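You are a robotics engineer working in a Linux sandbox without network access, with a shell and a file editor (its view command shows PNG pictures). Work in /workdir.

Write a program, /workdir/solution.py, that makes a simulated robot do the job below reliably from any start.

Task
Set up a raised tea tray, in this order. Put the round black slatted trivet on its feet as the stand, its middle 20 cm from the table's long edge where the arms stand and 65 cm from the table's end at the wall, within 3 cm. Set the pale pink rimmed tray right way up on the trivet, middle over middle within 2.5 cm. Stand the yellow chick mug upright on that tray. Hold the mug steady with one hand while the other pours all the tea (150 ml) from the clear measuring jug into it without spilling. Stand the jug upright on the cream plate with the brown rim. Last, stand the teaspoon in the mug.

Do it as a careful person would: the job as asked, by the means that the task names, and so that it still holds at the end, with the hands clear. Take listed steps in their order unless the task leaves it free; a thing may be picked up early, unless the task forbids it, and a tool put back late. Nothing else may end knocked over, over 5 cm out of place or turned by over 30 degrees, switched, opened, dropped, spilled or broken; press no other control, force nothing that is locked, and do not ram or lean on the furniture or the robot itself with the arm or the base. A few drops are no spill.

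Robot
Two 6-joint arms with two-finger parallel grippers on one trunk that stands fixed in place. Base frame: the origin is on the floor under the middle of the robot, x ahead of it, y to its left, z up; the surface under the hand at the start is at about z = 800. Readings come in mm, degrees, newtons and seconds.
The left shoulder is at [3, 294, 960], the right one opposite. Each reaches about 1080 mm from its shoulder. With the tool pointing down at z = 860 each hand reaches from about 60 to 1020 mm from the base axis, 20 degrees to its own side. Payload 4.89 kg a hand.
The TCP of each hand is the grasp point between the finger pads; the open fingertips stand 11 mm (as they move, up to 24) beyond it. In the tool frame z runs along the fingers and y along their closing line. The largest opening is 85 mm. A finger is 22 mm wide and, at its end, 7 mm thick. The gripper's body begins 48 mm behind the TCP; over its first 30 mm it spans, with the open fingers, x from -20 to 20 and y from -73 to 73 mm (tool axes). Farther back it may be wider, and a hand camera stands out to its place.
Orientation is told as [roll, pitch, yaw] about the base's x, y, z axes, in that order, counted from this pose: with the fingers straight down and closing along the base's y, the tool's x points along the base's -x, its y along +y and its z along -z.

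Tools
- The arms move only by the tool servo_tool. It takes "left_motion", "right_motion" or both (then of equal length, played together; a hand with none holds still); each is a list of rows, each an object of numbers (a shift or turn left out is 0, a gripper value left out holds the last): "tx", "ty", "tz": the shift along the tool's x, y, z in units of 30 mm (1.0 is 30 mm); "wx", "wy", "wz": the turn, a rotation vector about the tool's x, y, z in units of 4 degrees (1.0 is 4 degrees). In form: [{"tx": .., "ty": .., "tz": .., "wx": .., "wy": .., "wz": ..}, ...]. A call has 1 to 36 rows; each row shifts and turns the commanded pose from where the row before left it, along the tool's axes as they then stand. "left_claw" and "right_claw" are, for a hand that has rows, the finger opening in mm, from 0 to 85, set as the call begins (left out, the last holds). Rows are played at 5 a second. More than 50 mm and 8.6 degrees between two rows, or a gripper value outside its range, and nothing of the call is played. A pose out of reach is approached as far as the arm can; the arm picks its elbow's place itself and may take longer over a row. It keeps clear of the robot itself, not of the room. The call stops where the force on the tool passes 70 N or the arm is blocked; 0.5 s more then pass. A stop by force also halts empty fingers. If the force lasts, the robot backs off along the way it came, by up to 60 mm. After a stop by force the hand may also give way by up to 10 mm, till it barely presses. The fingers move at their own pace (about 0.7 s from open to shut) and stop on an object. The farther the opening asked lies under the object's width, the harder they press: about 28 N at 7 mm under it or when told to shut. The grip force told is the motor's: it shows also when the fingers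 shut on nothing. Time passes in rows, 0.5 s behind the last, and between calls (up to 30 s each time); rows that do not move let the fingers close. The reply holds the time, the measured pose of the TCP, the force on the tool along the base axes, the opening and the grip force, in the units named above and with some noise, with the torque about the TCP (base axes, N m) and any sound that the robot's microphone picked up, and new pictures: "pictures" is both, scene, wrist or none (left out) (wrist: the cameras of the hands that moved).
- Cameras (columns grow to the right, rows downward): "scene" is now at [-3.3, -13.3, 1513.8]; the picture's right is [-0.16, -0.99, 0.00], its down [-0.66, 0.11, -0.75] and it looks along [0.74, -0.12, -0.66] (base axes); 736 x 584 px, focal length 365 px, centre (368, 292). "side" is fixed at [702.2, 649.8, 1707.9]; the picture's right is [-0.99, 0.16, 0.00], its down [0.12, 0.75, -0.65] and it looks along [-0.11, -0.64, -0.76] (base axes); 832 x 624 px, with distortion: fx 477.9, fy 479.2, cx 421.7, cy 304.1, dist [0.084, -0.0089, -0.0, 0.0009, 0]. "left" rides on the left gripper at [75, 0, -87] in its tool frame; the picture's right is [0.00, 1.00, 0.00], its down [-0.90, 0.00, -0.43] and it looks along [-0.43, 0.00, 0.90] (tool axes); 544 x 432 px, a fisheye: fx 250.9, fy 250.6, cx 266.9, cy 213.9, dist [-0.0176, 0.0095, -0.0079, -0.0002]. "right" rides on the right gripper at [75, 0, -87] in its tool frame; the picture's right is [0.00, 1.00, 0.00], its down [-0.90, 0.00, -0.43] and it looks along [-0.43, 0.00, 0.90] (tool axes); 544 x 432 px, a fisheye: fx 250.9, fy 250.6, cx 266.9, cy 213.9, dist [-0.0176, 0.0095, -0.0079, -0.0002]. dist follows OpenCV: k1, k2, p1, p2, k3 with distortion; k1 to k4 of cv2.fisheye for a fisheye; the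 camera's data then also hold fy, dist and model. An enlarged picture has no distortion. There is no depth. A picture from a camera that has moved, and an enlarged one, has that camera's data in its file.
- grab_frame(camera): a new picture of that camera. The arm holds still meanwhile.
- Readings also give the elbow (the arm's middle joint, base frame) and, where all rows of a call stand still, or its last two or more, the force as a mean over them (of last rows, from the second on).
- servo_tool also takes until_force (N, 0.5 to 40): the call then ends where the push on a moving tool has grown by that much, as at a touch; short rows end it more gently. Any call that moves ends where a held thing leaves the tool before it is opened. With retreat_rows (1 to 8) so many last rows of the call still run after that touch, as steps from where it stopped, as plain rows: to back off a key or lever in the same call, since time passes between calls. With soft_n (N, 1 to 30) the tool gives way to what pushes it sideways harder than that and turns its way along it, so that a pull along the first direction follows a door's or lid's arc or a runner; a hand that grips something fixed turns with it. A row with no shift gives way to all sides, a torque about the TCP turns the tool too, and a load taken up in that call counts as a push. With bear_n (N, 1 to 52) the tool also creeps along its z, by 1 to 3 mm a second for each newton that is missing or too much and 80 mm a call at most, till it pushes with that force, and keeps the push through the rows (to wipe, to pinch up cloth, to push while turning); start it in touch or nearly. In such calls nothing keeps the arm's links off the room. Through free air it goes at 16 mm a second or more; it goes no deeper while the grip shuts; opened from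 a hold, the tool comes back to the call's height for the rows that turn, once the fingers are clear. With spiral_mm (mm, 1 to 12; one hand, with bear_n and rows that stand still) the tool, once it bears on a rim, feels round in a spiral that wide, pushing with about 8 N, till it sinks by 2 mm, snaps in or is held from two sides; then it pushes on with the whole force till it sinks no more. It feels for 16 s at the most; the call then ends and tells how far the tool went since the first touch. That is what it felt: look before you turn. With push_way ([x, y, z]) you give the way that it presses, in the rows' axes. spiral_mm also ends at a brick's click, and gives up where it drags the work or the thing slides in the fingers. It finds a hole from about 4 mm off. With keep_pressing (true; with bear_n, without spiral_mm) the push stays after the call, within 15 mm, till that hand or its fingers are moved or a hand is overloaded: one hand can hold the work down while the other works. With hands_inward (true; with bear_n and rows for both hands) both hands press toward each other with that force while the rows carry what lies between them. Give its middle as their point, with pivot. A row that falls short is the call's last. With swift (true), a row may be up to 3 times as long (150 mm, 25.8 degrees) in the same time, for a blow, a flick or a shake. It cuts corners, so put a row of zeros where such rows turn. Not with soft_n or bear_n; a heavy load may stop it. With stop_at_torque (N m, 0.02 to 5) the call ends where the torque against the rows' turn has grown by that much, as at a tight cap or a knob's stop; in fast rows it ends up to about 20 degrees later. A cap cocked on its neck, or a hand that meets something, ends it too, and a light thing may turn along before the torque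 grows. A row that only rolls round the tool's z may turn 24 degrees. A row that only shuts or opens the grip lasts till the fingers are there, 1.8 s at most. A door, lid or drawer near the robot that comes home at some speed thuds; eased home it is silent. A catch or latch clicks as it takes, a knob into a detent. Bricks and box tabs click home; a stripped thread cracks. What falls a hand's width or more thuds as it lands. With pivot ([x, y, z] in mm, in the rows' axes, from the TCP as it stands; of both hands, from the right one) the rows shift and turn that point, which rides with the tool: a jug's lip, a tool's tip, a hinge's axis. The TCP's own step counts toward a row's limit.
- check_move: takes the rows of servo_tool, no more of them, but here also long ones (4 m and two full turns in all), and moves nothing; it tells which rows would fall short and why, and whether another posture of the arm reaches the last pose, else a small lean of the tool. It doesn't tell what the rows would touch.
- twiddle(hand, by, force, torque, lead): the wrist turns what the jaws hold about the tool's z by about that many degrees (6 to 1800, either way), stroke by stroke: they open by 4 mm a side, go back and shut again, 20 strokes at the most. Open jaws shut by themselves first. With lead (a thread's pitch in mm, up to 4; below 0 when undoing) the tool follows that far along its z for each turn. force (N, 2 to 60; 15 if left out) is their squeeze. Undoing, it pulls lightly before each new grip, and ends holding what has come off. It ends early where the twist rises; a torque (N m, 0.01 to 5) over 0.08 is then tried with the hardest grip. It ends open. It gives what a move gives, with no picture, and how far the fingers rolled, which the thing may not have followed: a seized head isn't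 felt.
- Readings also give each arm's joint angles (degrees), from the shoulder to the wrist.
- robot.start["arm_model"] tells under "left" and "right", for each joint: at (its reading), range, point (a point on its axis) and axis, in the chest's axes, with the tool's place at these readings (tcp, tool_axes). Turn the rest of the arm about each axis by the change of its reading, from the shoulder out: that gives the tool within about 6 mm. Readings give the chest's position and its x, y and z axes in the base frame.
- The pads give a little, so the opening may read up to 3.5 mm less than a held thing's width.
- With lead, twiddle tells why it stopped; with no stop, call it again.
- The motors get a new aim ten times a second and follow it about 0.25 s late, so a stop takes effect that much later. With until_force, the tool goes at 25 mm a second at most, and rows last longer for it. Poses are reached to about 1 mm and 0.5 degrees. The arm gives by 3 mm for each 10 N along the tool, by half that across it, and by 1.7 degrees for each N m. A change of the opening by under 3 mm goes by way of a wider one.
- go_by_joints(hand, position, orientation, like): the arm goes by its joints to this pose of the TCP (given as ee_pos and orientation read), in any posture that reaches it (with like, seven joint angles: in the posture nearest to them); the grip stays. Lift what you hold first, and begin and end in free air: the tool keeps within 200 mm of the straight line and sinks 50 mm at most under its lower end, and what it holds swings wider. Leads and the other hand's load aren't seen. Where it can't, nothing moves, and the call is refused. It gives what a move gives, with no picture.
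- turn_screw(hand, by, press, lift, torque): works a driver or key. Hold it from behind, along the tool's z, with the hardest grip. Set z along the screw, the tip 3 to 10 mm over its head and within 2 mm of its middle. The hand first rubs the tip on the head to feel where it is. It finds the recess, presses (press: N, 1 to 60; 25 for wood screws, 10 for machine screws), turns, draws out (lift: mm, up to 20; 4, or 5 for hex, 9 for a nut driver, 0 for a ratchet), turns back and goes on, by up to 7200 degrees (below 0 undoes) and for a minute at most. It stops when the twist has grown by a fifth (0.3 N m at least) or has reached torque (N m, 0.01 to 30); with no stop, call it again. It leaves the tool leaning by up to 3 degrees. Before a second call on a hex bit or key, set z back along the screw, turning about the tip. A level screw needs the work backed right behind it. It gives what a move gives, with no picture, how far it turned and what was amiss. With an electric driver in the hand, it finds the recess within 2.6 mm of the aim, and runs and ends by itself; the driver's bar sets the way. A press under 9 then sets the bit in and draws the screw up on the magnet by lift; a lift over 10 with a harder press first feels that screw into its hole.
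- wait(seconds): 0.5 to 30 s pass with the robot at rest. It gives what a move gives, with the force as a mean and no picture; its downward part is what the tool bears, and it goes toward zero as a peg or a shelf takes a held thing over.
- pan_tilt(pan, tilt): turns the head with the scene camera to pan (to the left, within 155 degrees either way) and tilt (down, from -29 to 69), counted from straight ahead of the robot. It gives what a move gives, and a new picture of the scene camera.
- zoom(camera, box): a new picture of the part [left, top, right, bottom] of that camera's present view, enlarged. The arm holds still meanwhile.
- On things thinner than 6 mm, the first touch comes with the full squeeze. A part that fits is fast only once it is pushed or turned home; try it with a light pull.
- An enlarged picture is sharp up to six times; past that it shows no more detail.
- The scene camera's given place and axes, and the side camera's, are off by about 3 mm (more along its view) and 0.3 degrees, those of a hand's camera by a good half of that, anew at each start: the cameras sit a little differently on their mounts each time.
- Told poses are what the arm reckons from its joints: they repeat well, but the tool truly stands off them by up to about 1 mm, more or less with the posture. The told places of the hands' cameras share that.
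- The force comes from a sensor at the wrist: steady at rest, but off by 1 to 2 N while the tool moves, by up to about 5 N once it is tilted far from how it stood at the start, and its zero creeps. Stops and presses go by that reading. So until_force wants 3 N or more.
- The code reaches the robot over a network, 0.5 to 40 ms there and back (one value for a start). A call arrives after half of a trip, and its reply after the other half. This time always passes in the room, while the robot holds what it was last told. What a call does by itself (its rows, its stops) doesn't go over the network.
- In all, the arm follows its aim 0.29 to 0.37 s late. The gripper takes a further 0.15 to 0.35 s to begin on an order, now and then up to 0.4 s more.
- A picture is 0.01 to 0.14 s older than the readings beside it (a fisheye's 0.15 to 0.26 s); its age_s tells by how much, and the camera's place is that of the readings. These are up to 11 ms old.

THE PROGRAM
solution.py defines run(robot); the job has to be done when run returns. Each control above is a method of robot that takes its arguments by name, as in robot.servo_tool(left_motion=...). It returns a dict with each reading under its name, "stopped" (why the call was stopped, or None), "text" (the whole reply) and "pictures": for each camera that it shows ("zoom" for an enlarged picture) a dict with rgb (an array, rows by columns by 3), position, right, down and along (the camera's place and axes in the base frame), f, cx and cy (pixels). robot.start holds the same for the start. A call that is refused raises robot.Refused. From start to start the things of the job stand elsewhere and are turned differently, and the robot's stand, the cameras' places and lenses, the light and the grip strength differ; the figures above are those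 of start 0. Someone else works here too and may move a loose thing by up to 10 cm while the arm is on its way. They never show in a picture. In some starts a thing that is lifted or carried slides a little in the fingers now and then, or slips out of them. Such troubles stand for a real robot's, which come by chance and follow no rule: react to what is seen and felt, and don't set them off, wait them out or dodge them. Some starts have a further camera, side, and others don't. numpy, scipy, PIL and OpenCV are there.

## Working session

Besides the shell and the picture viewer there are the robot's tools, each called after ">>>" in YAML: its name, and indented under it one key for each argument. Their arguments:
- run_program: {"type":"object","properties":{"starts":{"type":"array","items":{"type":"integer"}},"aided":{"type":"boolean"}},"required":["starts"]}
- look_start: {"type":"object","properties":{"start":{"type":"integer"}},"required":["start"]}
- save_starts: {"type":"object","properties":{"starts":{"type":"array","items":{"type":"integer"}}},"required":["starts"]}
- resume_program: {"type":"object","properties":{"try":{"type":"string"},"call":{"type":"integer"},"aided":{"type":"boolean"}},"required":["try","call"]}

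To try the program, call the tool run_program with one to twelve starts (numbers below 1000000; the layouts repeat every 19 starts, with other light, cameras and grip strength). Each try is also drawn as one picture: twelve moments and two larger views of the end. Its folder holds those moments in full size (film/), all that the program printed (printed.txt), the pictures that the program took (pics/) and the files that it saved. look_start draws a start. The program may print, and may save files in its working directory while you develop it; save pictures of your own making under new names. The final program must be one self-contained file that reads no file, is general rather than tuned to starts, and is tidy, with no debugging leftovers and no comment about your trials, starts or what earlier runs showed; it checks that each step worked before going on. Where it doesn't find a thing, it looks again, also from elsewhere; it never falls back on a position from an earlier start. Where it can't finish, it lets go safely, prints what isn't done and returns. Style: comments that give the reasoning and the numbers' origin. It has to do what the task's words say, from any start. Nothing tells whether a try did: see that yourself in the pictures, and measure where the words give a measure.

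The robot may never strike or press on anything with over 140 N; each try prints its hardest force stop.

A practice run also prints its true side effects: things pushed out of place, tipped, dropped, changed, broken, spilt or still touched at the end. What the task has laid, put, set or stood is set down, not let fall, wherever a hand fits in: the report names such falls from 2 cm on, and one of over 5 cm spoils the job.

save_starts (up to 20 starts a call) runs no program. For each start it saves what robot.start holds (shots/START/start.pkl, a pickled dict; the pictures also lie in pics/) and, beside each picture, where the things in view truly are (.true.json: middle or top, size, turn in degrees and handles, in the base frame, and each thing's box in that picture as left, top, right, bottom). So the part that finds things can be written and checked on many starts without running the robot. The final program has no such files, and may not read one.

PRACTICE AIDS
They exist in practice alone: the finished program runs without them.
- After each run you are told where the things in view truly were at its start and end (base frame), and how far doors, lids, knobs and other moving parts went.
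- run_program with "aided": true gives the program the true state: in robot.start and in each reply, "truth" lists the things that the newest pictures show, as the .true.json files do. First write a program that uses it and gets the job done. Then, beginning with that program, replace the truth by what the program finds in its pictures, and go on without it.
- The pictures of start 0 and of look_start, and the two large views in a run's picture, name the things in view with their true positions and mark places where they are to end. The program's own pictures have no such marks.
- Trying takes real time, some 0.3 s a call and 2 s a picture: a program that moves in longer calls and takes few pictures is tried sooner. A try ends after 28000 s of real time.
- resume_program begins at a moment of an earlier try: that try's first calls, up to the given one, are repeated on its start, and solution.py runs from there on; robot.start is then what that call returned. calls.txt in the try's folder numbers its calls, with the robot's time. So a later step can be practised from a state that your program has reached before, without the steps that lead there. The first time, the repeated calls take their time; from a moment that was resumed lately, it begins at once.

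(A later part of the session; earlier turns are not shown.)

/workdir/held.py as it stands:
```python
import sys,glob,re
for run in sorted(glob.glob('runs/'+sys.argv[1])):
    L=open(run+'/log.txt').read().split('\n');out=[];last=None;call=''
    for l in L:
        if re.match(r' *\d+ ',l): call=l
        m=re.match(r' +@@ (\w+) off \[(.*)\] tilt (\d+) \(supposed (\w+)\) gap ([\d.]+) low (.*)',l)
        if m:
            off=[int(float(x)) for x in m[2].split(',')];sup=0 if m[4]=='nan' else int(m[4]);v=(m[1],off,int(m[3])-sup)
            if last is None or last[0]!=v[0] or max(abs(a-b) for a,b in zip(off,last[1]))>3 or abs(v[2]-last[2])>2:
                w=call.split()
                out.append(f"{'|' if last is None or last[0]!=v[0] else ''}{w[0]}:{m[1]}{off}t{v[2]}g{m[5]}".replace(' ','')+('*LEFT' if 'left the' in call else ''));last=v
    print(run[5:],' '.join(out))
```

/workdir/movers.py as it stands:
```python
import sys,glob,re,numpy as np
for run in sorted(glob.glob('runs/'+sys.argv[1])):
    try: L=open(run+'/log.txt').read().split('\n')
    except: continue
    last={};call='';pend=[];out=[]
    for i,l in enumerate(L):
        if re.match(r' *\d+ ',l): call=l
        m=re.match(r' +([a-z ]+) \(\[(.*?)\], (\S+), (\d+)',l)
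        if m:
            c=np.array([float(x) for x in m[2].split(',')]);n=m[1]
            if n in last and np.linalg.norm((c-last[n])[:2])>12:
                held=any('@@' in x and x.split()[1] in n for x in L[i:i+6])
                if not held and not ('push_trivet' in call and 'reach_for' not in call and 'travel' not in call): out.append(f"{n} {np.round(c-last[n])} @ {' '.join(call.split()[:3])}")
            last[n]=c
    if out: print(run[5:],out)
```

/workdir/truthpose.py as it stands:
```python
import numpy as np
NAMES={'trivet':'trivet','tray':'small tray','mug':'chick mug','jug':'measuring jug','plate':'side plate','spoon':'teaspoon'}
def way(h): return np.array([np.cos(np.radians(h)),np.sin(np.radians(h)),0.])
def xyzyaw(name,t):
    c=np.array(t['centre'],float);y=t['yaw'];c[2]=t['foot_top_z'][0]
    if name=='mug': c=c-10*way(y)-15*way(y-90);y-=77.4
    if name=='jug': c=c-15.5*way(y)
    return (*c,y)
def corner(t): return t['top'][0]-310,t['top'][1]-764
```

```bash
cd /workdir; python held.py '030_*' | cut -c1-420; python margins.py '030_*'; python movers.py '030_*' | cut -c1-250; for r in runs/030_*; do awk -v r=$r '/^ *[0-9]+ /{c=$3} /recheck/ && /\] False/ && c!~/confirm_under/ {print r, c, $0}' $r/log.txt; done | sed 's/  */ /g' | cut -c1-240
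```

```text
030_start160 |35:tray[2,0,-5]t4g3.2 40:tray[2,0,0]t0g3.2 |63:mug[-2,2,-1]t0g8.8 |87:jug[0,1,2]t0g4.8 112:jug[1,-4,-1]t2g10.0 127:jug[0,-5,-5]t0g33.2 |152:spoon[-4,1,1]t1g7.7 179:spoon[4,-1,-9]t-6g28.1
030_start170 |35:tray[2,0,-9]t5g3.2 36:tray[83,10,-49]t0g0.0*LEFT 51:tray[-3,0,-10]t5g3.2 52:tray[-3,1,-16]t6g2.8 56:tray[-2,2,-6]t0g2.8 |71:mug[1,-2,2]t0g8.0 72:mug[1,-4,-5]t2g6.8 |95:jug[-4,0,2]t1g3.6 96:jug[-2,1,-23]t1g4.4 122:jug[1,-2,-6]t2g10.8 127:jug[0,-6,-3]t1g9.6 |163:spoon[1,-1,0]t0g8.0 182:spoon[-3,-1,0]t0g7.6 190:spoon[-2,-1,-9]t-8g28.4
030_start171 |35:tray[-2,1,-8]t5g3.1 40:tray[-3,3,-1]t0g3.1 |55:mug[-1,0,0]t-1g9.0 56:mug[-5,3,-26]t4g6.2 61:mug[-3,4,-25]t1g6.2 |79:jug[0,2,1]t0g5.1 105:jug[1,2,-3]t2g10.1 120:jug[-4,3,-5]t0g33.1 |144:spoon[0,-1,0]t0g8.2 162:spoon[-1,2,0]t11g7.4 164:spoon[-1,2,0]t1g7.4 172:spoon[1,0,-10]t-9g28.1
030_start172 |36:tray[-3,0,-7]t4g3.0 41:tray[-3,1,-1]t0g3.0 |56:mug[2,-2,1]t1g8.4 |80:jug[0,4,1]t1g5.3 105:jug[0,-1,-3]t2g9.5 |145:spoon[3,0,0]t2g8.0 162:spoon[-1,-1,-1]t2g7.6 172:spoon[1,-1,-8]t-7g28.5
030_start173 |34:tray[4,-1,-9]t5g3.2 39:tray[4,-1,0]t0g3.2 |54:mug[1,0,0]t0g8.3 |77:jug[-2,-1,1]t0g4.5 103:jug[1,1,-3]t3g9.9 119:jug[1,1,-4]t0g33.3 |144:spoon[-2,2,0]t3g7.7 146:spoon[-2,1,0]t0g7.7 154:spoon[0,0,-10]t-9g28.0
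030_start174 |37:tray[-3,-1,-6]t4g3.1 38:tray[-4,-1,-16]t6g3.1 42:tray[-2,-2,-5]t0g2.9 |58:mug[1,-2,1]t0g9.9 59:mug[1,-4,0]t4g9.1 64:mug[-1,-9,-2]t0g36.4 |81:jug[1,2,3]t0g5.2 107:jug[0,-3,-2]t2g9.6 |146:spoon[-3,-1,0]t6g7.3 148:spoon[-2,0,0]t1g7.3 149:spoon[902,77,-571]t-67g0.0 150:spoon[908,84,-606]t-60g28.1
030_start175 |35:tray[1,0,-8]t5g3.2 40:tray[1,-1,1]t0g3.2 |56:mug[2,4,-1]t3g9.7 62:mug[1,7,-4]t0g36.1 |79:jug[-1,3,-1]t1g4.8 |145:spoon[1,-1,0]t3g7.6 147:spoon[1,0,0]t0g7.6 155:spoon[2,-1,-10]t-10g28.3
030_start176 |36:tray[1,-1,-8]t5g3.0 41:tray[1,-2,0]t0g3.0 |56:mug[2,-3,0]t0g8.4 |90:jug[0,-2,-3]t2g9.5 |130:spoon[-1,0,1]t0g7.6 132:spoon[90,2,-126]t-73g0.0*LEFT 151:spoon[-1,-3,-16]t16g8.4 152:spoon[-1,-5,-20]t18g0.0*LEFT 167:spoon[0,0,0]t18g8.0 168:spoon[2,10,-21]t13g0.0*LEFT 183:spoon[1,-1,1]t12g8.0 202:spoon[-1,-1,0]t1g7.6 204:spoon[202,56,-65]t-71g0.0*LEFT
030_start177 |37:tray[-3,0,-9]t5g3.2 38:tray[-4,-1,-13]t7g3.6 42:tray[-2,-1,0]t0g3.2 |58:mug[3,2,1]t0g12.8 59:mug[-2,-2,-4]t5g10.0 65:mug[-7,-2,-5]t0g36.4 |82:jug[-2,2,1]t1g4.4 109:jug[1,-3,-2]t2g10.0 |148:spoon[1,0,1]t1g7.7 151:spoon[-3,0,1]t1g7.7 158:spoon[-1,1,-10]t-8g26.9
030_start178 |36:tray[0,0,-7]t4g3.2 41:tray[1,1,-1]t0g3.2 |56:mug[0,0,-1]t0g8.0 |80:jug[1,2,1]t0g4.1 81:jug[4,-1,1]t4g3.2 83:jug[10,1,-3]t0g36.0 105:jug[0,-5,-3]t2g10.0 120:jug[-3,-2,-7]t0g33.2 |156:spoon[-5,1,0]t19g7.1 175:spoon[61,-13,-77]t-45g0.0*LEFT 192:spoon[-5,0,1]t4g7.1 211:spoon[-3,0,0]t0g7.1 219:spoon[7,0,-8]t-8g28.1
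030_start179 |35:tray[-2,0,-6]t4g3.3 40:tray[-1,0,0]t0g3.3 |56:mug[2,-2,3]t1g10.8 |80:jug[0,3,0]t0g4.8 105:jug[0,-2,-3]t3g9.7 120:jug[-2,-1,-5]t0g32.8 |145:spoon[1,1,1]t4g7.7 162:spoon[-3,0,0]t6g7.3 164:spoon[-4,1,0]t1g7.3 172:spoon[6,0,-10]t-7g27.9
030_start180 |35:tray[0,-1,-8]t5g3.3 40:tray[0,-1,0]t0g3.3 |55:mug[3,-1,2]t1g8.4 |89:jug[0,-6,-3]t2g9.9 |129:spoon[0,0,2]t1g7.5 139:spoon[7,-2,-8]t-8g27.9
none runs/030_start174 ## locate spoon None
none runs/030_start174 ## locate spoon None
none runs/030_start174 ## locate spoon None
none runs/030_start174 ## locate spoon None
none runs/030_start174 ## locate spoon None
none runs/030_start174 ## locate spoon None
none runs/030_start174 ## locate spoon None
none runs/030_start174 ## locate spoon None
none runs/030_start174 ## locate spoon None
none runs/030_start174 ## locate spoon None
none runs/030_start174 ## locate spoon None
none runs/030_start174 ## locate spoon None
none runs/030_start174 ## locate spoon None
none runs/030_start174 ## locate spoon None
none runs/030_start174 ## locate spoon None
none runs/030_start174 ## locate spoon None
none runs/030_start174 ## locate spoon None
none runs/030_start174 ## locate spoon None
none runs/030_start174 ## locate spoon None
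none runs/030_start174 ## locate spoon None
none runs/030_start174 ## locate spoon None
none runs/030_start174 ## locate spoon None
none runs/030_start174 ## locate spoon None
none runs/030_start174 ## locate spoon None
none runs/030_start174 ## locate spoon None
none runs/030_start174 ## locate spoon None
none runs/030_start174 ## locate spoon None
none runs/030_start174 ## locate spoon None
none runs/030_start174 ## locate spoon None
none runs/030_start174 ## locate spoon None
none runs/030_start174 ## locate spoon None
none runs/030_start174 ## locate spoon None
none runs/030_start174 ## locate spoon None
none runs/030_start174 ## locate spoon None
none runs/030_start174 ## locate spoon None
none runs/030_start174 ## locate spoon None
none runs/030_start174 ## locate spoon None
none runs/030_start174 ## locate spoon None
none runs/030_start174 ## locate spoon None
none runs/030_start174 ## locate spoon None
none runs/030_start174 ## locate spoon None
none runs/030_start174 ## locate spoon None
none runs/030_start174 ## locate spoon None
none runs/030_start174 ## locate spoon None
none runs/030_start174 ## locate spoon None
none runs/030_start174 ## locate spoon None
none runs/030_start174 ## locate spoon None
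none runs/030_start174 ## locate spoon None
none runs/030_start174 ## locate spoon None
none runs/030_start174 ## locate spoon None
none runs/030_start174 ## locate spoon None
trivet     n24 score min 0.57 p5 0.60  err max 6.2 p95 5.3  ang max 0.0 p95 0.0 030_start171 030_start174 030_start160
tray       n26 score min 0.74 p5 0.75  err max 7.3 p95 4.5  ang max 0.8 p95 0.6 030_start179 030_start174 030_start177
mug        n51 score min 0.51 p5 0.56  err max 5.8 p95 4.8  ang max 2.6 p95 1.8 030_start174 030_start177 030_start160
plate      n12 score min 0.82 p5 0.83  err max 4.8 p95 4.5  ang max 0.0 p95 0.0 030_start160 030_start174 030_start160
jug        n22 score min 0.58 p5 0.58  err max 5.7 p95 5.4  ang max 0.9 p95 0.9 030_start160 030_start174 030_start160
jug-empty  n12 score min 0.38 p5 0.44  err max 4.6 p95 4.3  ang max 95.4 p95 43.8 030_start172 030_start180 030_start172
spoon      n32 score min 0.40 p5 0.42  err max 824.1 p95 523.5  ang max 101.0 p95 47.5 030_start171 030_start174 030_start174
red before 7.53 after 15.37 green [0.0, 0.0, 0.0, 0.0, 0.0, 0.0, 0.0, 0.0, 0.0, 0.0, 0.0, 0.0, 0.0, 0.0, 0.0, 0.0, 0.1, 0.1, 0.1, 0.11, 0.11, 0.11, 0.12, 0.12, 0.12, 0.13]
030_start160 ['chick mug [-58.  50.   0.] @ 48 104.1 mug>move>take>close_on>travel']
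030_start178 ['teaspoon [-48. -62.   0.] @ 138 334.6 spoon>move>take>close_on>reach_for>feel']
runs/030_start160 mug>move>take>close_on>reach_for>from_hand ## recheck mug [0.05 0.44] False at [678.1, -503.3, 800.0] yaw -41.2 err 6.1 mm 174.1 deg known at [733.4, -547.8, 800.0] yaw 145.0 err 76.9 mm 0.4 deg
runs/030_start178 spoon>move>take>close_on>reach_for>from_hand ## recheck spoon [0.05 0.31] False False known at [761.3, -311.8, 800.0] yaw -168.0 err 78.7 mm -1.0 deg
```

```bash
cd /workdir; sed -n '/^13[3-9] /,/^15[4] /p' runs/030_start174/log.txt | grep -v -E "locate (trivet|tray|plate|jug)|recheck|@@" | cut -c1-250; grep -E "locate spoon [0-9]" runs/030_start174/log.txt
```

```text
133  331.1 jug>measure>look_down>from_hand
134  335.8 spoon>measure>look_down>travel l n17 [784.4, -123.4, 936.6] [0.0, 15.4, -180.0] F[0.0, 0.1, 0.0] M[-0.02, 0.04, 0.01] gap 85.3 0.1
135  335.8 spoon>measure>look_down>from_hand
      ## locate spoon 0.74 at [845.1, -122.6, 800.0] yaw 26.3 err 5.5 mm -0.8 deg
136  338.4 spoon>take>close_on>travel l n7 [820.3, -134.4, 896.6] [-0.1, 29.9, -153.9] F[-0.4, 0.1, -0.6] M[-0.01, -0.06, 0.0] gap 84.8 0.1
137  341.3 spoon>take>close_on>set_fingers l n8 [820.4, -134.5, 896.6] [-0.1, 30.0, -153.9] F[0.2, 0.4, -0.6] M[-0.06, 0.02, 0.0] gap 28.3 0.1
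138  341.3 spoon>take>close_on>reach_for>from_hand
139  344.7 spoon>take>close_on>reach_for>feel l n11 [820.4, -134.5, 861.8] [-0.2, 30.0, -153.9] F[0.1, 0.6, -0.3] M[-0.07, 0.03, -0.03] gap 28.3 0.1
140  344.7 spoon>take>close_on>reach_for>from_hand
141  347.7 spoon>take>close_on>reach_for>feel l n9 [820.1, -134.6, 835.5] [-0.1, 30.0, -153.9] F[0.0, 0.3, -0.6] M[-0.03, -0.03, 0.0] gap 28.3 0.1
142  347.7 spoon>take>close_on>reach_for>from_hand
143  350.0 spoon>take>close_on>feel l n7 [820.5, -134.5, 827.2] [-0.1, 30.0, -153.9] F[0.5, 1.0, 0.5] M[-0.07, 0.03, -0.01] gap 28.3 0.0 STOP stopped in row 6 (left hand): touch
144  351.3 spoon>take>close_on l n3 [820.4, -134.6, 827.3] [-0.1, 30.0, -153.9] F[0.4, 0.6, -0.7] M[-0.04, 0.01, 0.0] gap 28.3 0.1
145  354.0 spoon>take>close_on>set_fingers l n8 [820.4, -134.7, 827.7] [-0.1, 30.0, -153.9] F[0.2, 0.2, 0.6] M[-0.03, -0.03, -0.02] gap 7.3 40.4
        teaspoon ([842.0, -124.0, 807.0], 24.0, 6, [798.0, 816.0])
146  355.9 spoon>take l n6 [820.9, -134.2, 845.2] [-0.1, 29.9, -153.9] F[0.2, 0.7, -1.2] M[-0.07, 0.01, -0.06] gap 7.3 40.8
        teaspoon ([843.0, -124.0, 825.0], 25.0, 6, [816.0, 833.0])
147  357.6 spoon l n5 [821.0, -134.3, 870.9] [-0.1, 29.9, -153.9] F[-0.3, 1.2, -1.3] M[-0.15, -0.07, -0.1] gap 7.3 40.7
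        teaspoon ([843.0, -124.0, 850.0], 25.0, 4, [841.0, 859.0])
148  364.4 spoon>travel l n30 [542.7, -179.8, 938.7] [0.5, -48.0, -150.1] F[-1.4, -2.4, 0.0] M[0.25, -0.12, -0.18] gap 7.3 40.3
        teaspoon ([531.0, -187.0, 910.0], 24.0, 79, [839.0, 980.0])
149  366.6 spoon>travel l n7 [542.2, -178.8, 1052.3] [0.5, -47.9, -150.1] F[-2.0, -2.7, -0.2] M[0.24, -0.12, -0.21] gap 0.0 29.3
        teaspoon ([176.0, -310.0, 19.0], 36.0, 11, [2.0, 36.0])
150  369.5 release>let_go>set_fingers l n8 [542.2, -178.9, 1052.4] [0.5, -48.0, -150.1] F[-2.2, -2.7, -0.3] M[0.25, -0.14, -0.19] gap 28.1 0.0
        teaspoon ([142.0, -322.0, 7.0], 82.0, 18, [-4.0, 19.0])
151  371.6 release>let_go l n7 [586.3, -152.1, 1098.7] [0.6, -47.8, -150.1] F[-1.6, -2.3, -0.2] M[0.23, -0.11, -0.18] gap 28.1 0.0
152  377.8 mug>measure>look_down>travel>park>travel l n27 [299.2, 449.7, 1268.3] [-0.3, 0.0, 0.3] F[0.5, -0.1, -0.4] M[0.03, 0.08, -0.02] gap 85.3 0.1
153  382.7 mug>measure>look_down>travel r n21 [591.4, 86.2, 1031.2] [0.0, 15.3, 120.0] F[0.5, 0.1, 0.4] M[0.0, 0.06, -0.03] gap 85.3 0.0
154  382.7 mug>measure>look_down>from_hand
      ## locate spoon 0.55 at [835.2, -119.0, 800.0] yaw 19.1 err 12.6 mm -7.9 deg
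      ## locate spoon 0.56 at [833.5, -123.7, 800.0] yaw 25.9 err 11.4 mm -1.1 deg
      ## locate spoon 0.74 at [845.1, -122.6, 800.0] yaw 26.3 err 5.5 mm -0.8 deg
      ## locate spoon 0.39 at [948.8, -499.9, 800.0] yaw -107.3 err 826.2 mm 170.8 deg
      ## locate spoon 0.38 at [979.0, -539.0, 800.0] yaw 154.1 err 864.7 mm 72.1 deg
      ## locate spoon 0.40 at [926.5, -574.4, 800.0] yaw 75.8 err 824.1 mm -6.2 deg
      ## locate spoon 0.44 at [632.3, -112.1, 800.0] yaw -177.0 err 533.3 mm 101.0 deg
      ## locate spoon 0.48 at [611.6, -109.3, 800.0] yaw -180.0 err 515.5 mm 98.0 deg
```

```bash
cd /workdir; sed -n '/^12[5-9] /,$p' runs/030_start176/log.txt | grep -v -E "locate (trivet|tray|plate|jug|mug)|recheck|@@|reach_for|into|look_down" | cut -c1-215 | sed 's/; the comm.*//; s/stopped in row//'
```

```text
127  303.9 spoon>take>close_on>feel r n7 [883.2, -172.0, 825.5] [0.0, -29.9, 21.6] F[0.4, 1.2, 1.1] M[-0.16, 0.13, 0.02] gap 28.1 0.0 STOP  6 (right hand): touch
128  305.2 spoon>take>close_on r n3 [883.2, -172.0, 825.5] [0.0, -29.9, 21.7] F[0.1, 1.5, 0.6] M[-0.19, 0.09, 0.0] gap 28.1 0.2
129  308.0 spoon>take>close_on>set_fingers r n8 [883.1, -171.9, 826.0] [0.0, -29.9, 21.7] F[-0.1, 1.6, 0.4] M[-0.21, 0.08, -0.02] gap 7.6 24.9
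        teaspoon ([908.0, -162.0, 807.0], 22.0, 0, [800.0, 814.0])
130  309.8 spoon>take r n6 [883.1, -171.8, 844.0] [0.0, -29.9, 21.7] F[0.2, 1.9, -0.7] M[-0.23, 0.07, -0.05] gap 7.6 24.2
        teaspoon ([908.0, -162.0, 825.0], 22.0, 0, [818.0, 832.0])
131  311.4 spoon r n5 [883.4, -171.8, 869.0] [0.0, -29.9, 21.7] F[-0.3, 1.5, 0.3] M[-0.21, 0.07, -0.04] gap 7.6 25.0
        teaspoon ([908.0, -161.0, 850.0], 22.0, 0, [843.0, 857.0])
132  318.1 spoon>travel r n30 [880.2, -179.7, 952.4] [-0.1, 48.0, 120.0] F[-1.3, 2.4, 0.3] M[-0.1, -0.01, 0.04] gap 0.0 19.7 STOP  30 (right hand): the held thing left the tool | stopped in row 30 (rig
        teaspoon ([938.0, -283.0, 807.0], 91.0, 5, [799.0, 815.0])
133  320.9 release>let_go>set_fingers r n8 [880.4, -179.9, 951.3] [0.0, 47.9, 120.1] F[-1.3, 2.2, 0.3] M[-0.1, -0.01, 0.07] gap 28.1 0.0
134  323.0 release>let_go r n7 [854.5, -135.0, 998.6] [-0.1, 47.9, 120.1] F[-1.1, 2.0, 0.1] M[-0.1, -0.01, 0.06] gap 28.1 0.0
      ## locate spoon 0.58 at [937.7, -285.7, 800.0] yaw 91.1 err 2.7 mm 0.1 deg
      ## locate spoon 0.61 at [936.0, -283.6, 800.0] yaw 87.0 err 2.0 mm -4.0 deg
141  334.6 spoon>move>take>close_on>travel r n8 [935.0, -308.7, 893.3] [0.0, -0.2, 87.2] F[-0.6, 1.0, 0.9] M[-0.15, -0.07, 0.01] gap 85.1 0.1
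142  337.6 spoon>move>take>close_on>set_fingers r n8 [935.1, -308.6, 893.4] [0.0, -0.2, 87.2] F[-0.7, 0.9, 0.8] M[-0.14, -0.08, 0.01] gap 28.5 0.1
148  345.9 spoon>move>take>close_on>feel r n7 [934.8, -308.9, 823.4] [0.0, -0.2, 87.2] F[0.0, 0.6, 1.2] M[-0.1, 0.02, 0.03] gap 28.5 0.1 STOP  6 (right hand): touch
149  347.1 spoon>move>take>close_on r n3 [934.9, -308.9, 823.4] [0.0, -0.2, 87.2] F[0.0, 0.1, 0.1] M[-0.03, 0.04, 0.02] gap 28.5 0.0
150  349.9 spoon>move>take>close_on>set_fingers r n8 [934.6, -308.9, 824.0] [0.0, -0.1, 87.2] F[-0.6, 0.3, 1.6] M[-0.09, -0.07, 0.03] gap 8.0 24.9
        teaspoon ([936.0, -283.0, 807.0], 87.0, 2, [799.0, 815.0])
151  351.8 spoon>move>take r n6 [935.2, -308.6, 841.4] [0.0, -0.2, 87.2] F[-0.2, 1.0, 0.3] M[-0.15, -0.02, 0.01] gap 8.4 0.5
        teaspoon ([939.0, -285.0, 808.0], 87.0, 16, [796.0, 820.0])
152  352.9 spoon>move>set_down>carry r n14 [931.4, -309.6, 844.7] [0.0, 0.1, 84.4] F[-0.1, 0.5, 0.3] M[-0.1, 0.0, 0.02] gap 0.0 18.7 STOP  4 (right hand): the held thing left the tool | stopped in row 
        teaspoon ([939.0, -286.0, 807.0], 87.0, 18, [796.0, 819.0])
153  355.7 release>let_go>set_fingers r n8 [931.2, -309.5, 846.4] [-0.1, 0.1, 84.5] F[-0.2, 1.1, 0.6] M[-0.18, -0.01, 0.01] gap 28.1 0.0
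154  357.8 release>let_go r n7 [931.7, -309.1, 916.4] [-0.1, 0.1, 84.5] F[-0.2, 0.8, 0.4] M[-0.13, -0.01, 0.0] gap 28.1 0.1
      ## locate spoon 0.62 at [941.5, -286.2, 800.0] yaw 88.5 err 2.5 mm 1.5 deg
157  363.8 spoon>move>take>close_on>travel r n8 [940.8, -310.9, 895.9] [-0.2, 0.1, 88.6] F[0.1, 0.9, 0.7] M[-0.15, 0.03, 0.01] gap 84.7 0.0
158  366.6 spoon>move>take>close_on>set_fingers r n8 [940.7, -310.8, 896.3] [-0.2, 0.0, 88.6] F[-0.2, 0.8, 0.8] M[-0.12, 0.0, 0.01] gap 27.7 0.1
164  375.1 spoon>move>take>close_on>feel r n7 [940.8, -310.6, 823.5] [-0.1, 0.0, 88.6] F[-0.4, 0.6, 2.1] M[-0.09, -0.02, 0.01] gap 28.1 0.0 STOP  7 (right hand): touch
165  376.4 spoon>move>take>close_on r n3 [940.8, -310.6, 823.5] [-0.2, 0.0, 88.6] F[-0.4, 0.5, 1.4] M[-0.08, -0.04, 0.01] gap 28.1 0.0
166  379.2 spoon>move>take>close_on>set_fingers r n8 [940.7, -310.7, 823.9] [-0.2, 0.0, 88.6] F[-0.3, 0.3, 2.2] M[-0.04, -0.07, -0.01] gap 8.0 24.7
        teaspoon ([941.0, -286.0, 807.0], 90.0, 18, [796.0, 819.0])
167  381.0 spoon>move>take r n6 [940.5, -311.0, 842.2] [-0.2, 0.1, 88.6] F[-0.1, 0.2, 0.2] M[-0.06, 0.01, 0.0] gap 8.0 24.6
        teaspoon ([941.0, -286.0, 825.0], 90.0, 18, [814.0, 837.0])
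168  383.4 spoon>move>set_down>carry r n15 [930.1, -318.0, 846.0] [-0.3, 0.1, 59.4] F[-0.1, 1.1, 1.4] M[-0.16, 0.01, 0.01] gap 0.0 20.3 STOP  10 (right hand): the held thing left the tool | stopped in 
        teaspoon ([935.0, -290.0, 807.0], 85.0, 13, [797.0, 818.0])
169  386.0 release>let_go>set_fingers r n8 [930.1, -317.9, 846.0] [-0.3, 0.1, 59.5] F[-0.1, 1.1, 0.8] M[-0.15, 0.01, 0.0] gap 28.1 0.0
170  388.0 release>let_go r n7 [930.5, -317.9, 915.9] [-0.3, 0.1, 59.5] F[0.1, 1.1, 0.7] M[-0.16, 0.03, 0.0] gap 28.1 0.0
      ## locate spoon 0.68 at [934.1, -291.0, 800.0] yaw 85.1 err 1.4 mm 0.1 deg
173  394.6 spoon>move>take>close_on>travel r n8 [932.7, -315.6, 895.0] [-0.1, -0.1, 85.4] F[-0.3, 1.5, 0.7] M[-0.21, -0.02, 0.01] gap 85.1 0.0
174  397.7 spoon>move>take>close_on>set_fingers r n8 [932.7, -315.6, 895.0] [-0.1, -0.1, 85.4] F[-0.5, 1.8, 0.8] M[-0.26, -0.04, 0.0] gap 28.5 0.0
180  405.9 spoon>move>take>close_on>feel r n7 [932.6, -315.6, 823.3] [0.0, -0.1, 85.4] F[-0.2, 1.6, 2.1] M[-0.22, 0.01, 0.01] gap 28.5 0.0 STOP  6 (right hand): touch
181  407.1 spoon>move>take>close_on r n3 [932.6, -315.6, 823.3] [-0.1, -0.1, 85.4] F[-0.1, 1.2, 2.0] M[-0.17, 0.02, 0.01] gap 28.5 0.0
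182  409.9 spoon>move>take>close_on>set_fingers r n8 [932.5, -315.4, 824.0] [-0.1, -0.1, 85.4] F[-0.6, 1.3, 1.3] M[-0.21, -0.04, 0.01] gap 8.0 24.7
        teaspoon ([935.0, -290.0, 807.0], 84.0, 12, [797.0, 818.0])
183  411.8 spoon>move>take r n6 [932.4, -315.6, 841.4] [0.0, -0.1, 85.4] F[0.2, 1.0, 1.0] M[-0.17, 0.04, -0.01] gap 8.0 24.8
        teaspoon ([935.0, -290.0, 825.0], 84.0, 12, [814.0, 835.0])
184  415.2 spoon>move>set_down>carry r n14 [862.7, -319.3, 849.2] [-0.1, -0.1, 30.1] F[0.1, 1.6, 1.0] M[-0.25, 0.05, 0.0] gap 8.0 24.6
        teaspoon ([885.0, -307.0, 832.0], 28.0, 12, [822.0, 843.0])
185  417.7 spoon>move>set_down>feel r n11 [862.1, -319.4, 823.9] [0.0, 0.0, 30.2] F[-0.3, 1.3, 2.0] M[-0.16, -0.01, 0.01] gap 8.0 24.7 STOP  10 (right hand): touch
        teaspoon ([884.0, -307.0, 807.0], 28.0, 12, [797.0, 818.0])
186  420.5 spoon>move>set_down>let_go>set_fingers r n8 [862.1, -319.4, 823.9] [0.0, 0.0, 30.2] F[-0.3, 1.5, 1.4] M[-0.22, -0.02, 0.01] gap 27.7 0.1
        teaspoon ([884.0, -307.0, 807.0], 28.0, 13, [797.0, 818.0])
187  422.5 spoon>move>set_down>let_go r n7 [862.5, -319.6, 893.4] [0.0, -0.1, 30.2] F[-0.5, 0.7, 1.0] M[-0.1, -0.06, -0.01] gap 27.7 0.1
      ## locate spoon 0.63 at [883.9, -306.9, 800.0] yaw 29.7 err 0.2 mm 1.8 deg
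190  429.1 spoon>take>close_on>travel r n13 [860.6, -320.3, 896.6] [-0.1, -29.9, 29.5] F[0.0, 1.9, 1.0] M[-0.27, 0.13, -0.03] gap 85.1 0.1
191  432.1 spoon>take>close_on>set_fingers r n8 [860.5, -320.3, 896.6] [-0.1, -29.9, 29.5] F[0.4, 2.1, 0.6] M[-0.29, 0.15, -0.04] gap 28.5 0.2
197  440.5 spoon>take>close_on>feel r n7 [860.9, -320.8, 825.7] [0.0, -29.9, 29.5] F[1.0, 2.1, 1.8] M[-0.3, 0.26, 0.0] gap 28.5 0.2 STOP  6 (right hand): touch
198  441.7 spoon>take>close_on r n3 [860.9, -320.8, 825.8] [-0.1, -29.9, 29.5] F[1.2, 2.1, 1.4] M[-0.31, 0.28, 0.0] gap 28.5 0.0
199  444.6 spoon>take>close_on>set_fingers r n8 [860.7, -320.5, 826.3] [-0.1, -29.9, 29.6] F[0.3, 2.0, 1.4] M[-0.3, 0.18, -0.01] gap 7.6 24.9
        teaspoon ([885.0, -308.0, 807.0], 27.0, 13, [796.0, 818.0])
200  446.4 spoon>take r n6 [860.6, -320.7, 844.3] [-0.1, -29.8, 29.5] F[0.4, 1.8, 0.5] M[-0.26, 0.17, -0.03] gap 7.6 24.5
        teaspoon ([885.0, -308.0, 825.0], 27.0, 14, [815.0, 836.0])
201  448.0 spoon r n5 [860.7, -320.8, 868.9] [-0.1, -29.8, 29.5] F[0.6, 2.0, 0.7] M[-0.3, 0.21, -0.03] gap 7.6 24.9
        teaspoon ([884.0, -308.0, 850.0], 27.0, 14, [839.0, 861.0])
202  454.5 spoon>travel r n29 [880.5, -298.9, 938.1] [-0.4, 47.9, 119.8] F[-1.2, 2.8, 0.4] M[-0.1, 0.01, 0.03] gap 7.6 25.1
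        teaspoon ([888.0, -310.0, 908.0], 106.0, 79, [837.0, 979.0])
203  456.5 spoon>travel r n7 [880.4, -299.8, 1051.7] [-0.3, 47.9, 119.8] F[-1.5, 2.3, 0.0] M[-0.09, -0.03, 0.07] gap 7.6 25.2
        teaspoon ([888.0, -311.0, 1022.0], 106.0, 79, [951.0, 1093.0])
204  459.5 spoon>travel r n18 [774.0, -83.8, 1050.4] [0.3, 46.2, 120.2] F[0.7, 1.4, -1.2] M[-0.15, 0.09, -0.06] gap 0.0 17.6 STOP  13 (right hand): the held thing left the tool | stopped in row 13 (rig
        teaspoon ([739.0, -136.0, 807.0], 1.0, 5, [799.0, 815.0])
205  462.3 release>let_go>set_fingers r n8 [773.8, -82.7, 1052.3] [0.0, 46.4, 120.1] F[-0.8, 2.1, 0.3] M[-0.1, 0.03, 0.02] gap 28.1 0.0
206  464.4 release>let_go r n7 [748.0, -38.7, 1100.0] [0.0, 46.4, 120.1] F[-1.0, 2.5, -0.3] M[-0.17, -0.01, 0.0] gap 28.1 0.0
      ## locate spoon 0.60 at [739.5, -138.5, 800.0] yaw 1.9 err 2.6 mm 0.9 deg
      ## locate spoon 0.60 at [739.2, -137.4, 800.0] yaw 1.1 err 1.4 mm 0.1 deg
213  476.6 clear_view>park>travel r n20 [298.1, -349.4, 1268.8] [-0.1, -0.5, -0.1] F[0.0, 0.9, 0.7] M[-0.12, 0.01, 0.0] gap 85.1 0.1
```

```bash
cd /workdir; cat fake.py src/x_stub_eyes.py; grep -n "locate jug" runs/030_start172/log.txt | tail -2; grep -n -B1 "locate jug" runs/030_start172/log.txt | tail -3 | cut -c1-100
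```

```text
"""kinematic stand-in for the robot, to try the planner on many layouts"""
import sys,pickle,time,os
os.environ['OMP_NUM_THREADS']='1';os.environ['OPENBLAS_NUM_THREADS']='1'
import fakelib as L
from fakelib import *
from tools_truth import truth
import truthpose as tp
class Fake:
    class Refused(Exception): pass
    def __init__(s,start):
        s.start={k:v for k,v in start.items() if k!='pictures'};s.r=dict(s.start);s.T={};s.post={h:1 for h in HANDS};s.t=0;s.tipped=False;s.calls=0
        for h in HANDS:
            s.T[h]=at(*s.r[h+'_ee_pos']);s.T[h][:3,:3]=Rotation.from_euler('xyz',s.r[h+'_orientation'],degrees=True).as_matrix()@TOOL_DOWN
    def reply(s,stopped=None):
        s.r=dict(s.r);s.calls+=1
        for h in HANDS:
            s.r[h+'_ee_pos']=place_of(s.T[h]).tolist();s.r[h+'_orientation']=Rotation.from_matrix(s.T[h][:3,:3]@TOOL_DOWN).as_euler('xyz',degrees=True).tolist()
            s.r[h+'_joint angles']=np.insert(joints_for(s.T[h],h,s.post[h])[0],2,0).tolist()
        s.r['stopped']=stopped;s.r['clock']=s.t;return s.r
    def servo_tool(s,**k):
        for h in HANDS:
            if h+'_motion' in k:
                rows=k[h+'_motion'];assert 1<=len(rows)<=36,len(rows)
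                for r in rows:
                    D=at(r['tx']*30,r['ty']*30,r['tz']*30);w=np.array([r['wx'],r['wy'],r['wz']])*4
                    assert norm(place_of(D))<=50 and norm(w)<=8.6
                    D[:3,:3]=Rotation.from_rotvec(w,degrees=True).as_matrix();s.T[h]=s.T[h]@D
                    if joints_for(s.T[h],h,s.post[h])[1]<-6: print('   !!! out of reach',h,joints_for(s.T[h],h,s.post[h]))
                s.t+=len(rows)/5+.5
                if h+'_claw' in k:
                    c=k[h+'_claw'];s.r[h+'_finger_gap']=c if c>0 else 8.5
        h='left' if 'left_motion' in k else 'right'
        s.r[h+'_force']=[0,0,0.0 if s.tipped else -1.7]
        if s.job.arms.holding[h] and s.job.arms.holding[h][0]=='jug' and (s.T[h]@inv(s.job.arms.holding[h][1]))[2,2]<0: s.tipped=True
        if 'until_force' in k and s.job.arms.holding[h] and s.job.arms.holding[h][0]!='spoon' or 'until_force' in k and s.job.arms.holding[h] and s.T[h][2,3]<850:
            s.T[h]=raised(s.T[h],9);return s.reply('as much as was asked')
        return s.reply()
    def go_by_joints(s,hand,position,orientation,like):
        s.T[hand]=at(*position);s.T[hand][:3,:3]=Rotation.from_euler('xyz',orientation,degrees=True).as_matrix()@TOOL_DOWN;s.post[hand]=np.sign(like[5]);s.t+=3
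        return s.reply()
class Eyes:
    def __init__(s,robot,arms,room): s.room=room;s.robot=robot
    def from_hand(s,*a): return s
    from_head=from_hand
    def table_corner(s,*a): return at(*s.robot.corner,800.)
    def locate(s,name,*a): return 1.0,s.room.things.get(name,s.robot.things[name])
    def look_into_mug(s,*a): return s.robot.job.jug_tipped,'spoon' not in s.room.things
    def recheck(s,*a): return True,None
    def slid(s,hand,*a): return 1.0,s.robot.job.arms.holding[hand][1]
    def __getattr__(s,n): return lambda *a,**k: True
L.Eyes=Eyes
def layout(s,jitter=None):
    T=truth(s%19);c=tp.corner(T['back table'])
    th={n:placed(*tp.xyzyaw(n,T[m])) for n,m in tp.NAMES.items()}
    if s>=19:
        rng=np.random.default_rng(s);room=Room();room.corner=at(*c,800.);room.things=th
        for n in th:
            for k in range(100):
                d=rng.uniform(0,90)*way(rng.uniform(0,360));P=at(*d)@th[n]@spin('z',rng.uniform(0,360) if n!='tray' else rng.uniform(-8,8))
                shape=LOADS.get(n,balls(ring(75,10,16),15))
                if room.clearance(balls_at(P,shape),(n,'table'))>15 and P[0,3]>c[0]+70 and (n=='trivet' or distance_to_prisms(balls_at(P,shape),prisms_at(at(c[0]+200,c[1]+650,800.),[(0,0,0,0,90,0,20)] if n=='tray' else [(0,0,102,145,0,0,40)]))>10): th[n]=P;break
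    return c,th
def play(s,verbose=True):
    r=Fake(pickle.load(open(f'shots/{s%19}/start.pkl','rb')));r.corner,r.things=layout(s if s<1000 else s%19);rng=np.random.default_rng(s);victim=[['trivet','tray','mug','jug','spoon','jug','spoon'][rng.integers(7)]] if s>=1000 else []
    log=[]
    init=L.Job.__init__
    class J(Job):
        def __init__(j,robot): init(j,robot);robot.job=j
        def mover(j,name):
            if name not in victim: return
            victim.clear()
            for k in range(100):
                P=at(*(rng.uniform(45,100)*way(rng.uniform(0,360))))@j.things[name]@spin('z',rng.uniform(-8,8))
                shape=LOADS.get(name,balls(ring(75,10,16),15))
                if j.room.clearance(balls_at(P,shape),(name,'table'))>15 and P[0,3]>r.corner[0]+70 and P[0,3]<r.corner[0]+590:
                    j.things[name]=P;log.append('MOVED-'+name);raise Trouble('mover')
        def push_trivet(j,*a): j.mover('trivet');log.append('push');Job.push_trivet(j,*a)
        def close_on(j,name,grip):
            j.mover(name)
            T=j.things[name]@grip.pose
            log.append(f"{name}:{grip.hand[0]}{int(np.degrees(np.arccos(-T[2,2])))}");Job.close_on(j,name,grip)
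    old=L.Job;L.Job=J;t=time.process_time()
    try: L.run(r)
    finally: L.Job=old
    print(s,f'robot {r.t:.0f}s calls {r.calls} cpu {time.process_time()-t:.1f}',' '.join(log),flush=True)
if __name__=='__main__':
    for s in range(int(sys.argv[1]),int(sys.argv[2])): play(s)


import sys; sys.path.insert(0, '/workdir')
import truthpose as tp


def project(c, P):
    d = np.asarray(P, float) - c['position']
    x, y, z = d @ c['right'], d @ c['down'], d @ c['along']
    return np.stack([c['cx'] + c['f'] * x / z, c['cy'] + c['f'] * y / z], -1)


class Eyes:
    def __init__(s, robot, arms, room):
        s.robot, s.arms, s.room = robot, arms, room

    def take(s, name, r):
        T = {t['name']: t for t in r['truth']}
        if tp.NAMES[name] not in T:
            print('   not in view', name); return False
        s.room.things[name] = placed(*tp.xyzyaw(name, T[tp.NAMES[name]]))
        return True

    def zoom(s, point, radius):
        c = s.wide
        u, v = project(c, point); k = radius * c['f'] / norm(point - c['position'])
        H, W = c['rgb'].shape[:2]
        return s.robot.zoom(camera='scene', box=[int(max(0, u - k)), int(max(0, v - k / 1.26)), int(min(W, u + k)), int(min(H, v + k / 1.26))])

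    def find_table(s):
        r = s.robot.pan_tilt(pan=-20, tilt=48); s.wide = r['pictures']['scene']
        T = {t['name']: t for t in r['truth']}
        s.room.corner = at(*tp.corner(T['back table']), 800.)
        s.zoom(place_of(s.room.on_table(100, 50)), 250)
        s.tiles = [s.zoom(place_of(s.room.on_table(290, y)), 400) for y in (300, 850)]
        s.fresh = True

    def search(s, name):
        if name in s.room.things or not s.fresh:
            s.tiles = [s.zoom(place_of(s.room.on_table(290, y)), 400) for y in (300, 850)]
        if name == 'spoon': s.fresh = False
        return s.take(name, s.tiles[0]) or s.take(name, s.tiles[1])

    def measure(s, hand, name, close=False):
        s.robot.note = (name, 'close' if close else 'inspect', s.room.things[name].tolist())
        return s.take(name, s.robot.grab_frame(camera=hand))
168:      ## locate jug 0.63 at [892.2, -10.0, 800.0] yaw 64.4 err 3.1 mm 0.4 deg
255:      ## locate jug 0.38 at [997.1, 232.5, 805.0] yaw -4.4 err 2.4 mm -95.4 deg
--
254-131  317.5 jug>measure>look_down>from_hand
255:      ## locate jug 0.38 at [997.1, 232.5, 805.0] yaw -4.4 err 2.4 mm -95.4 deg
```

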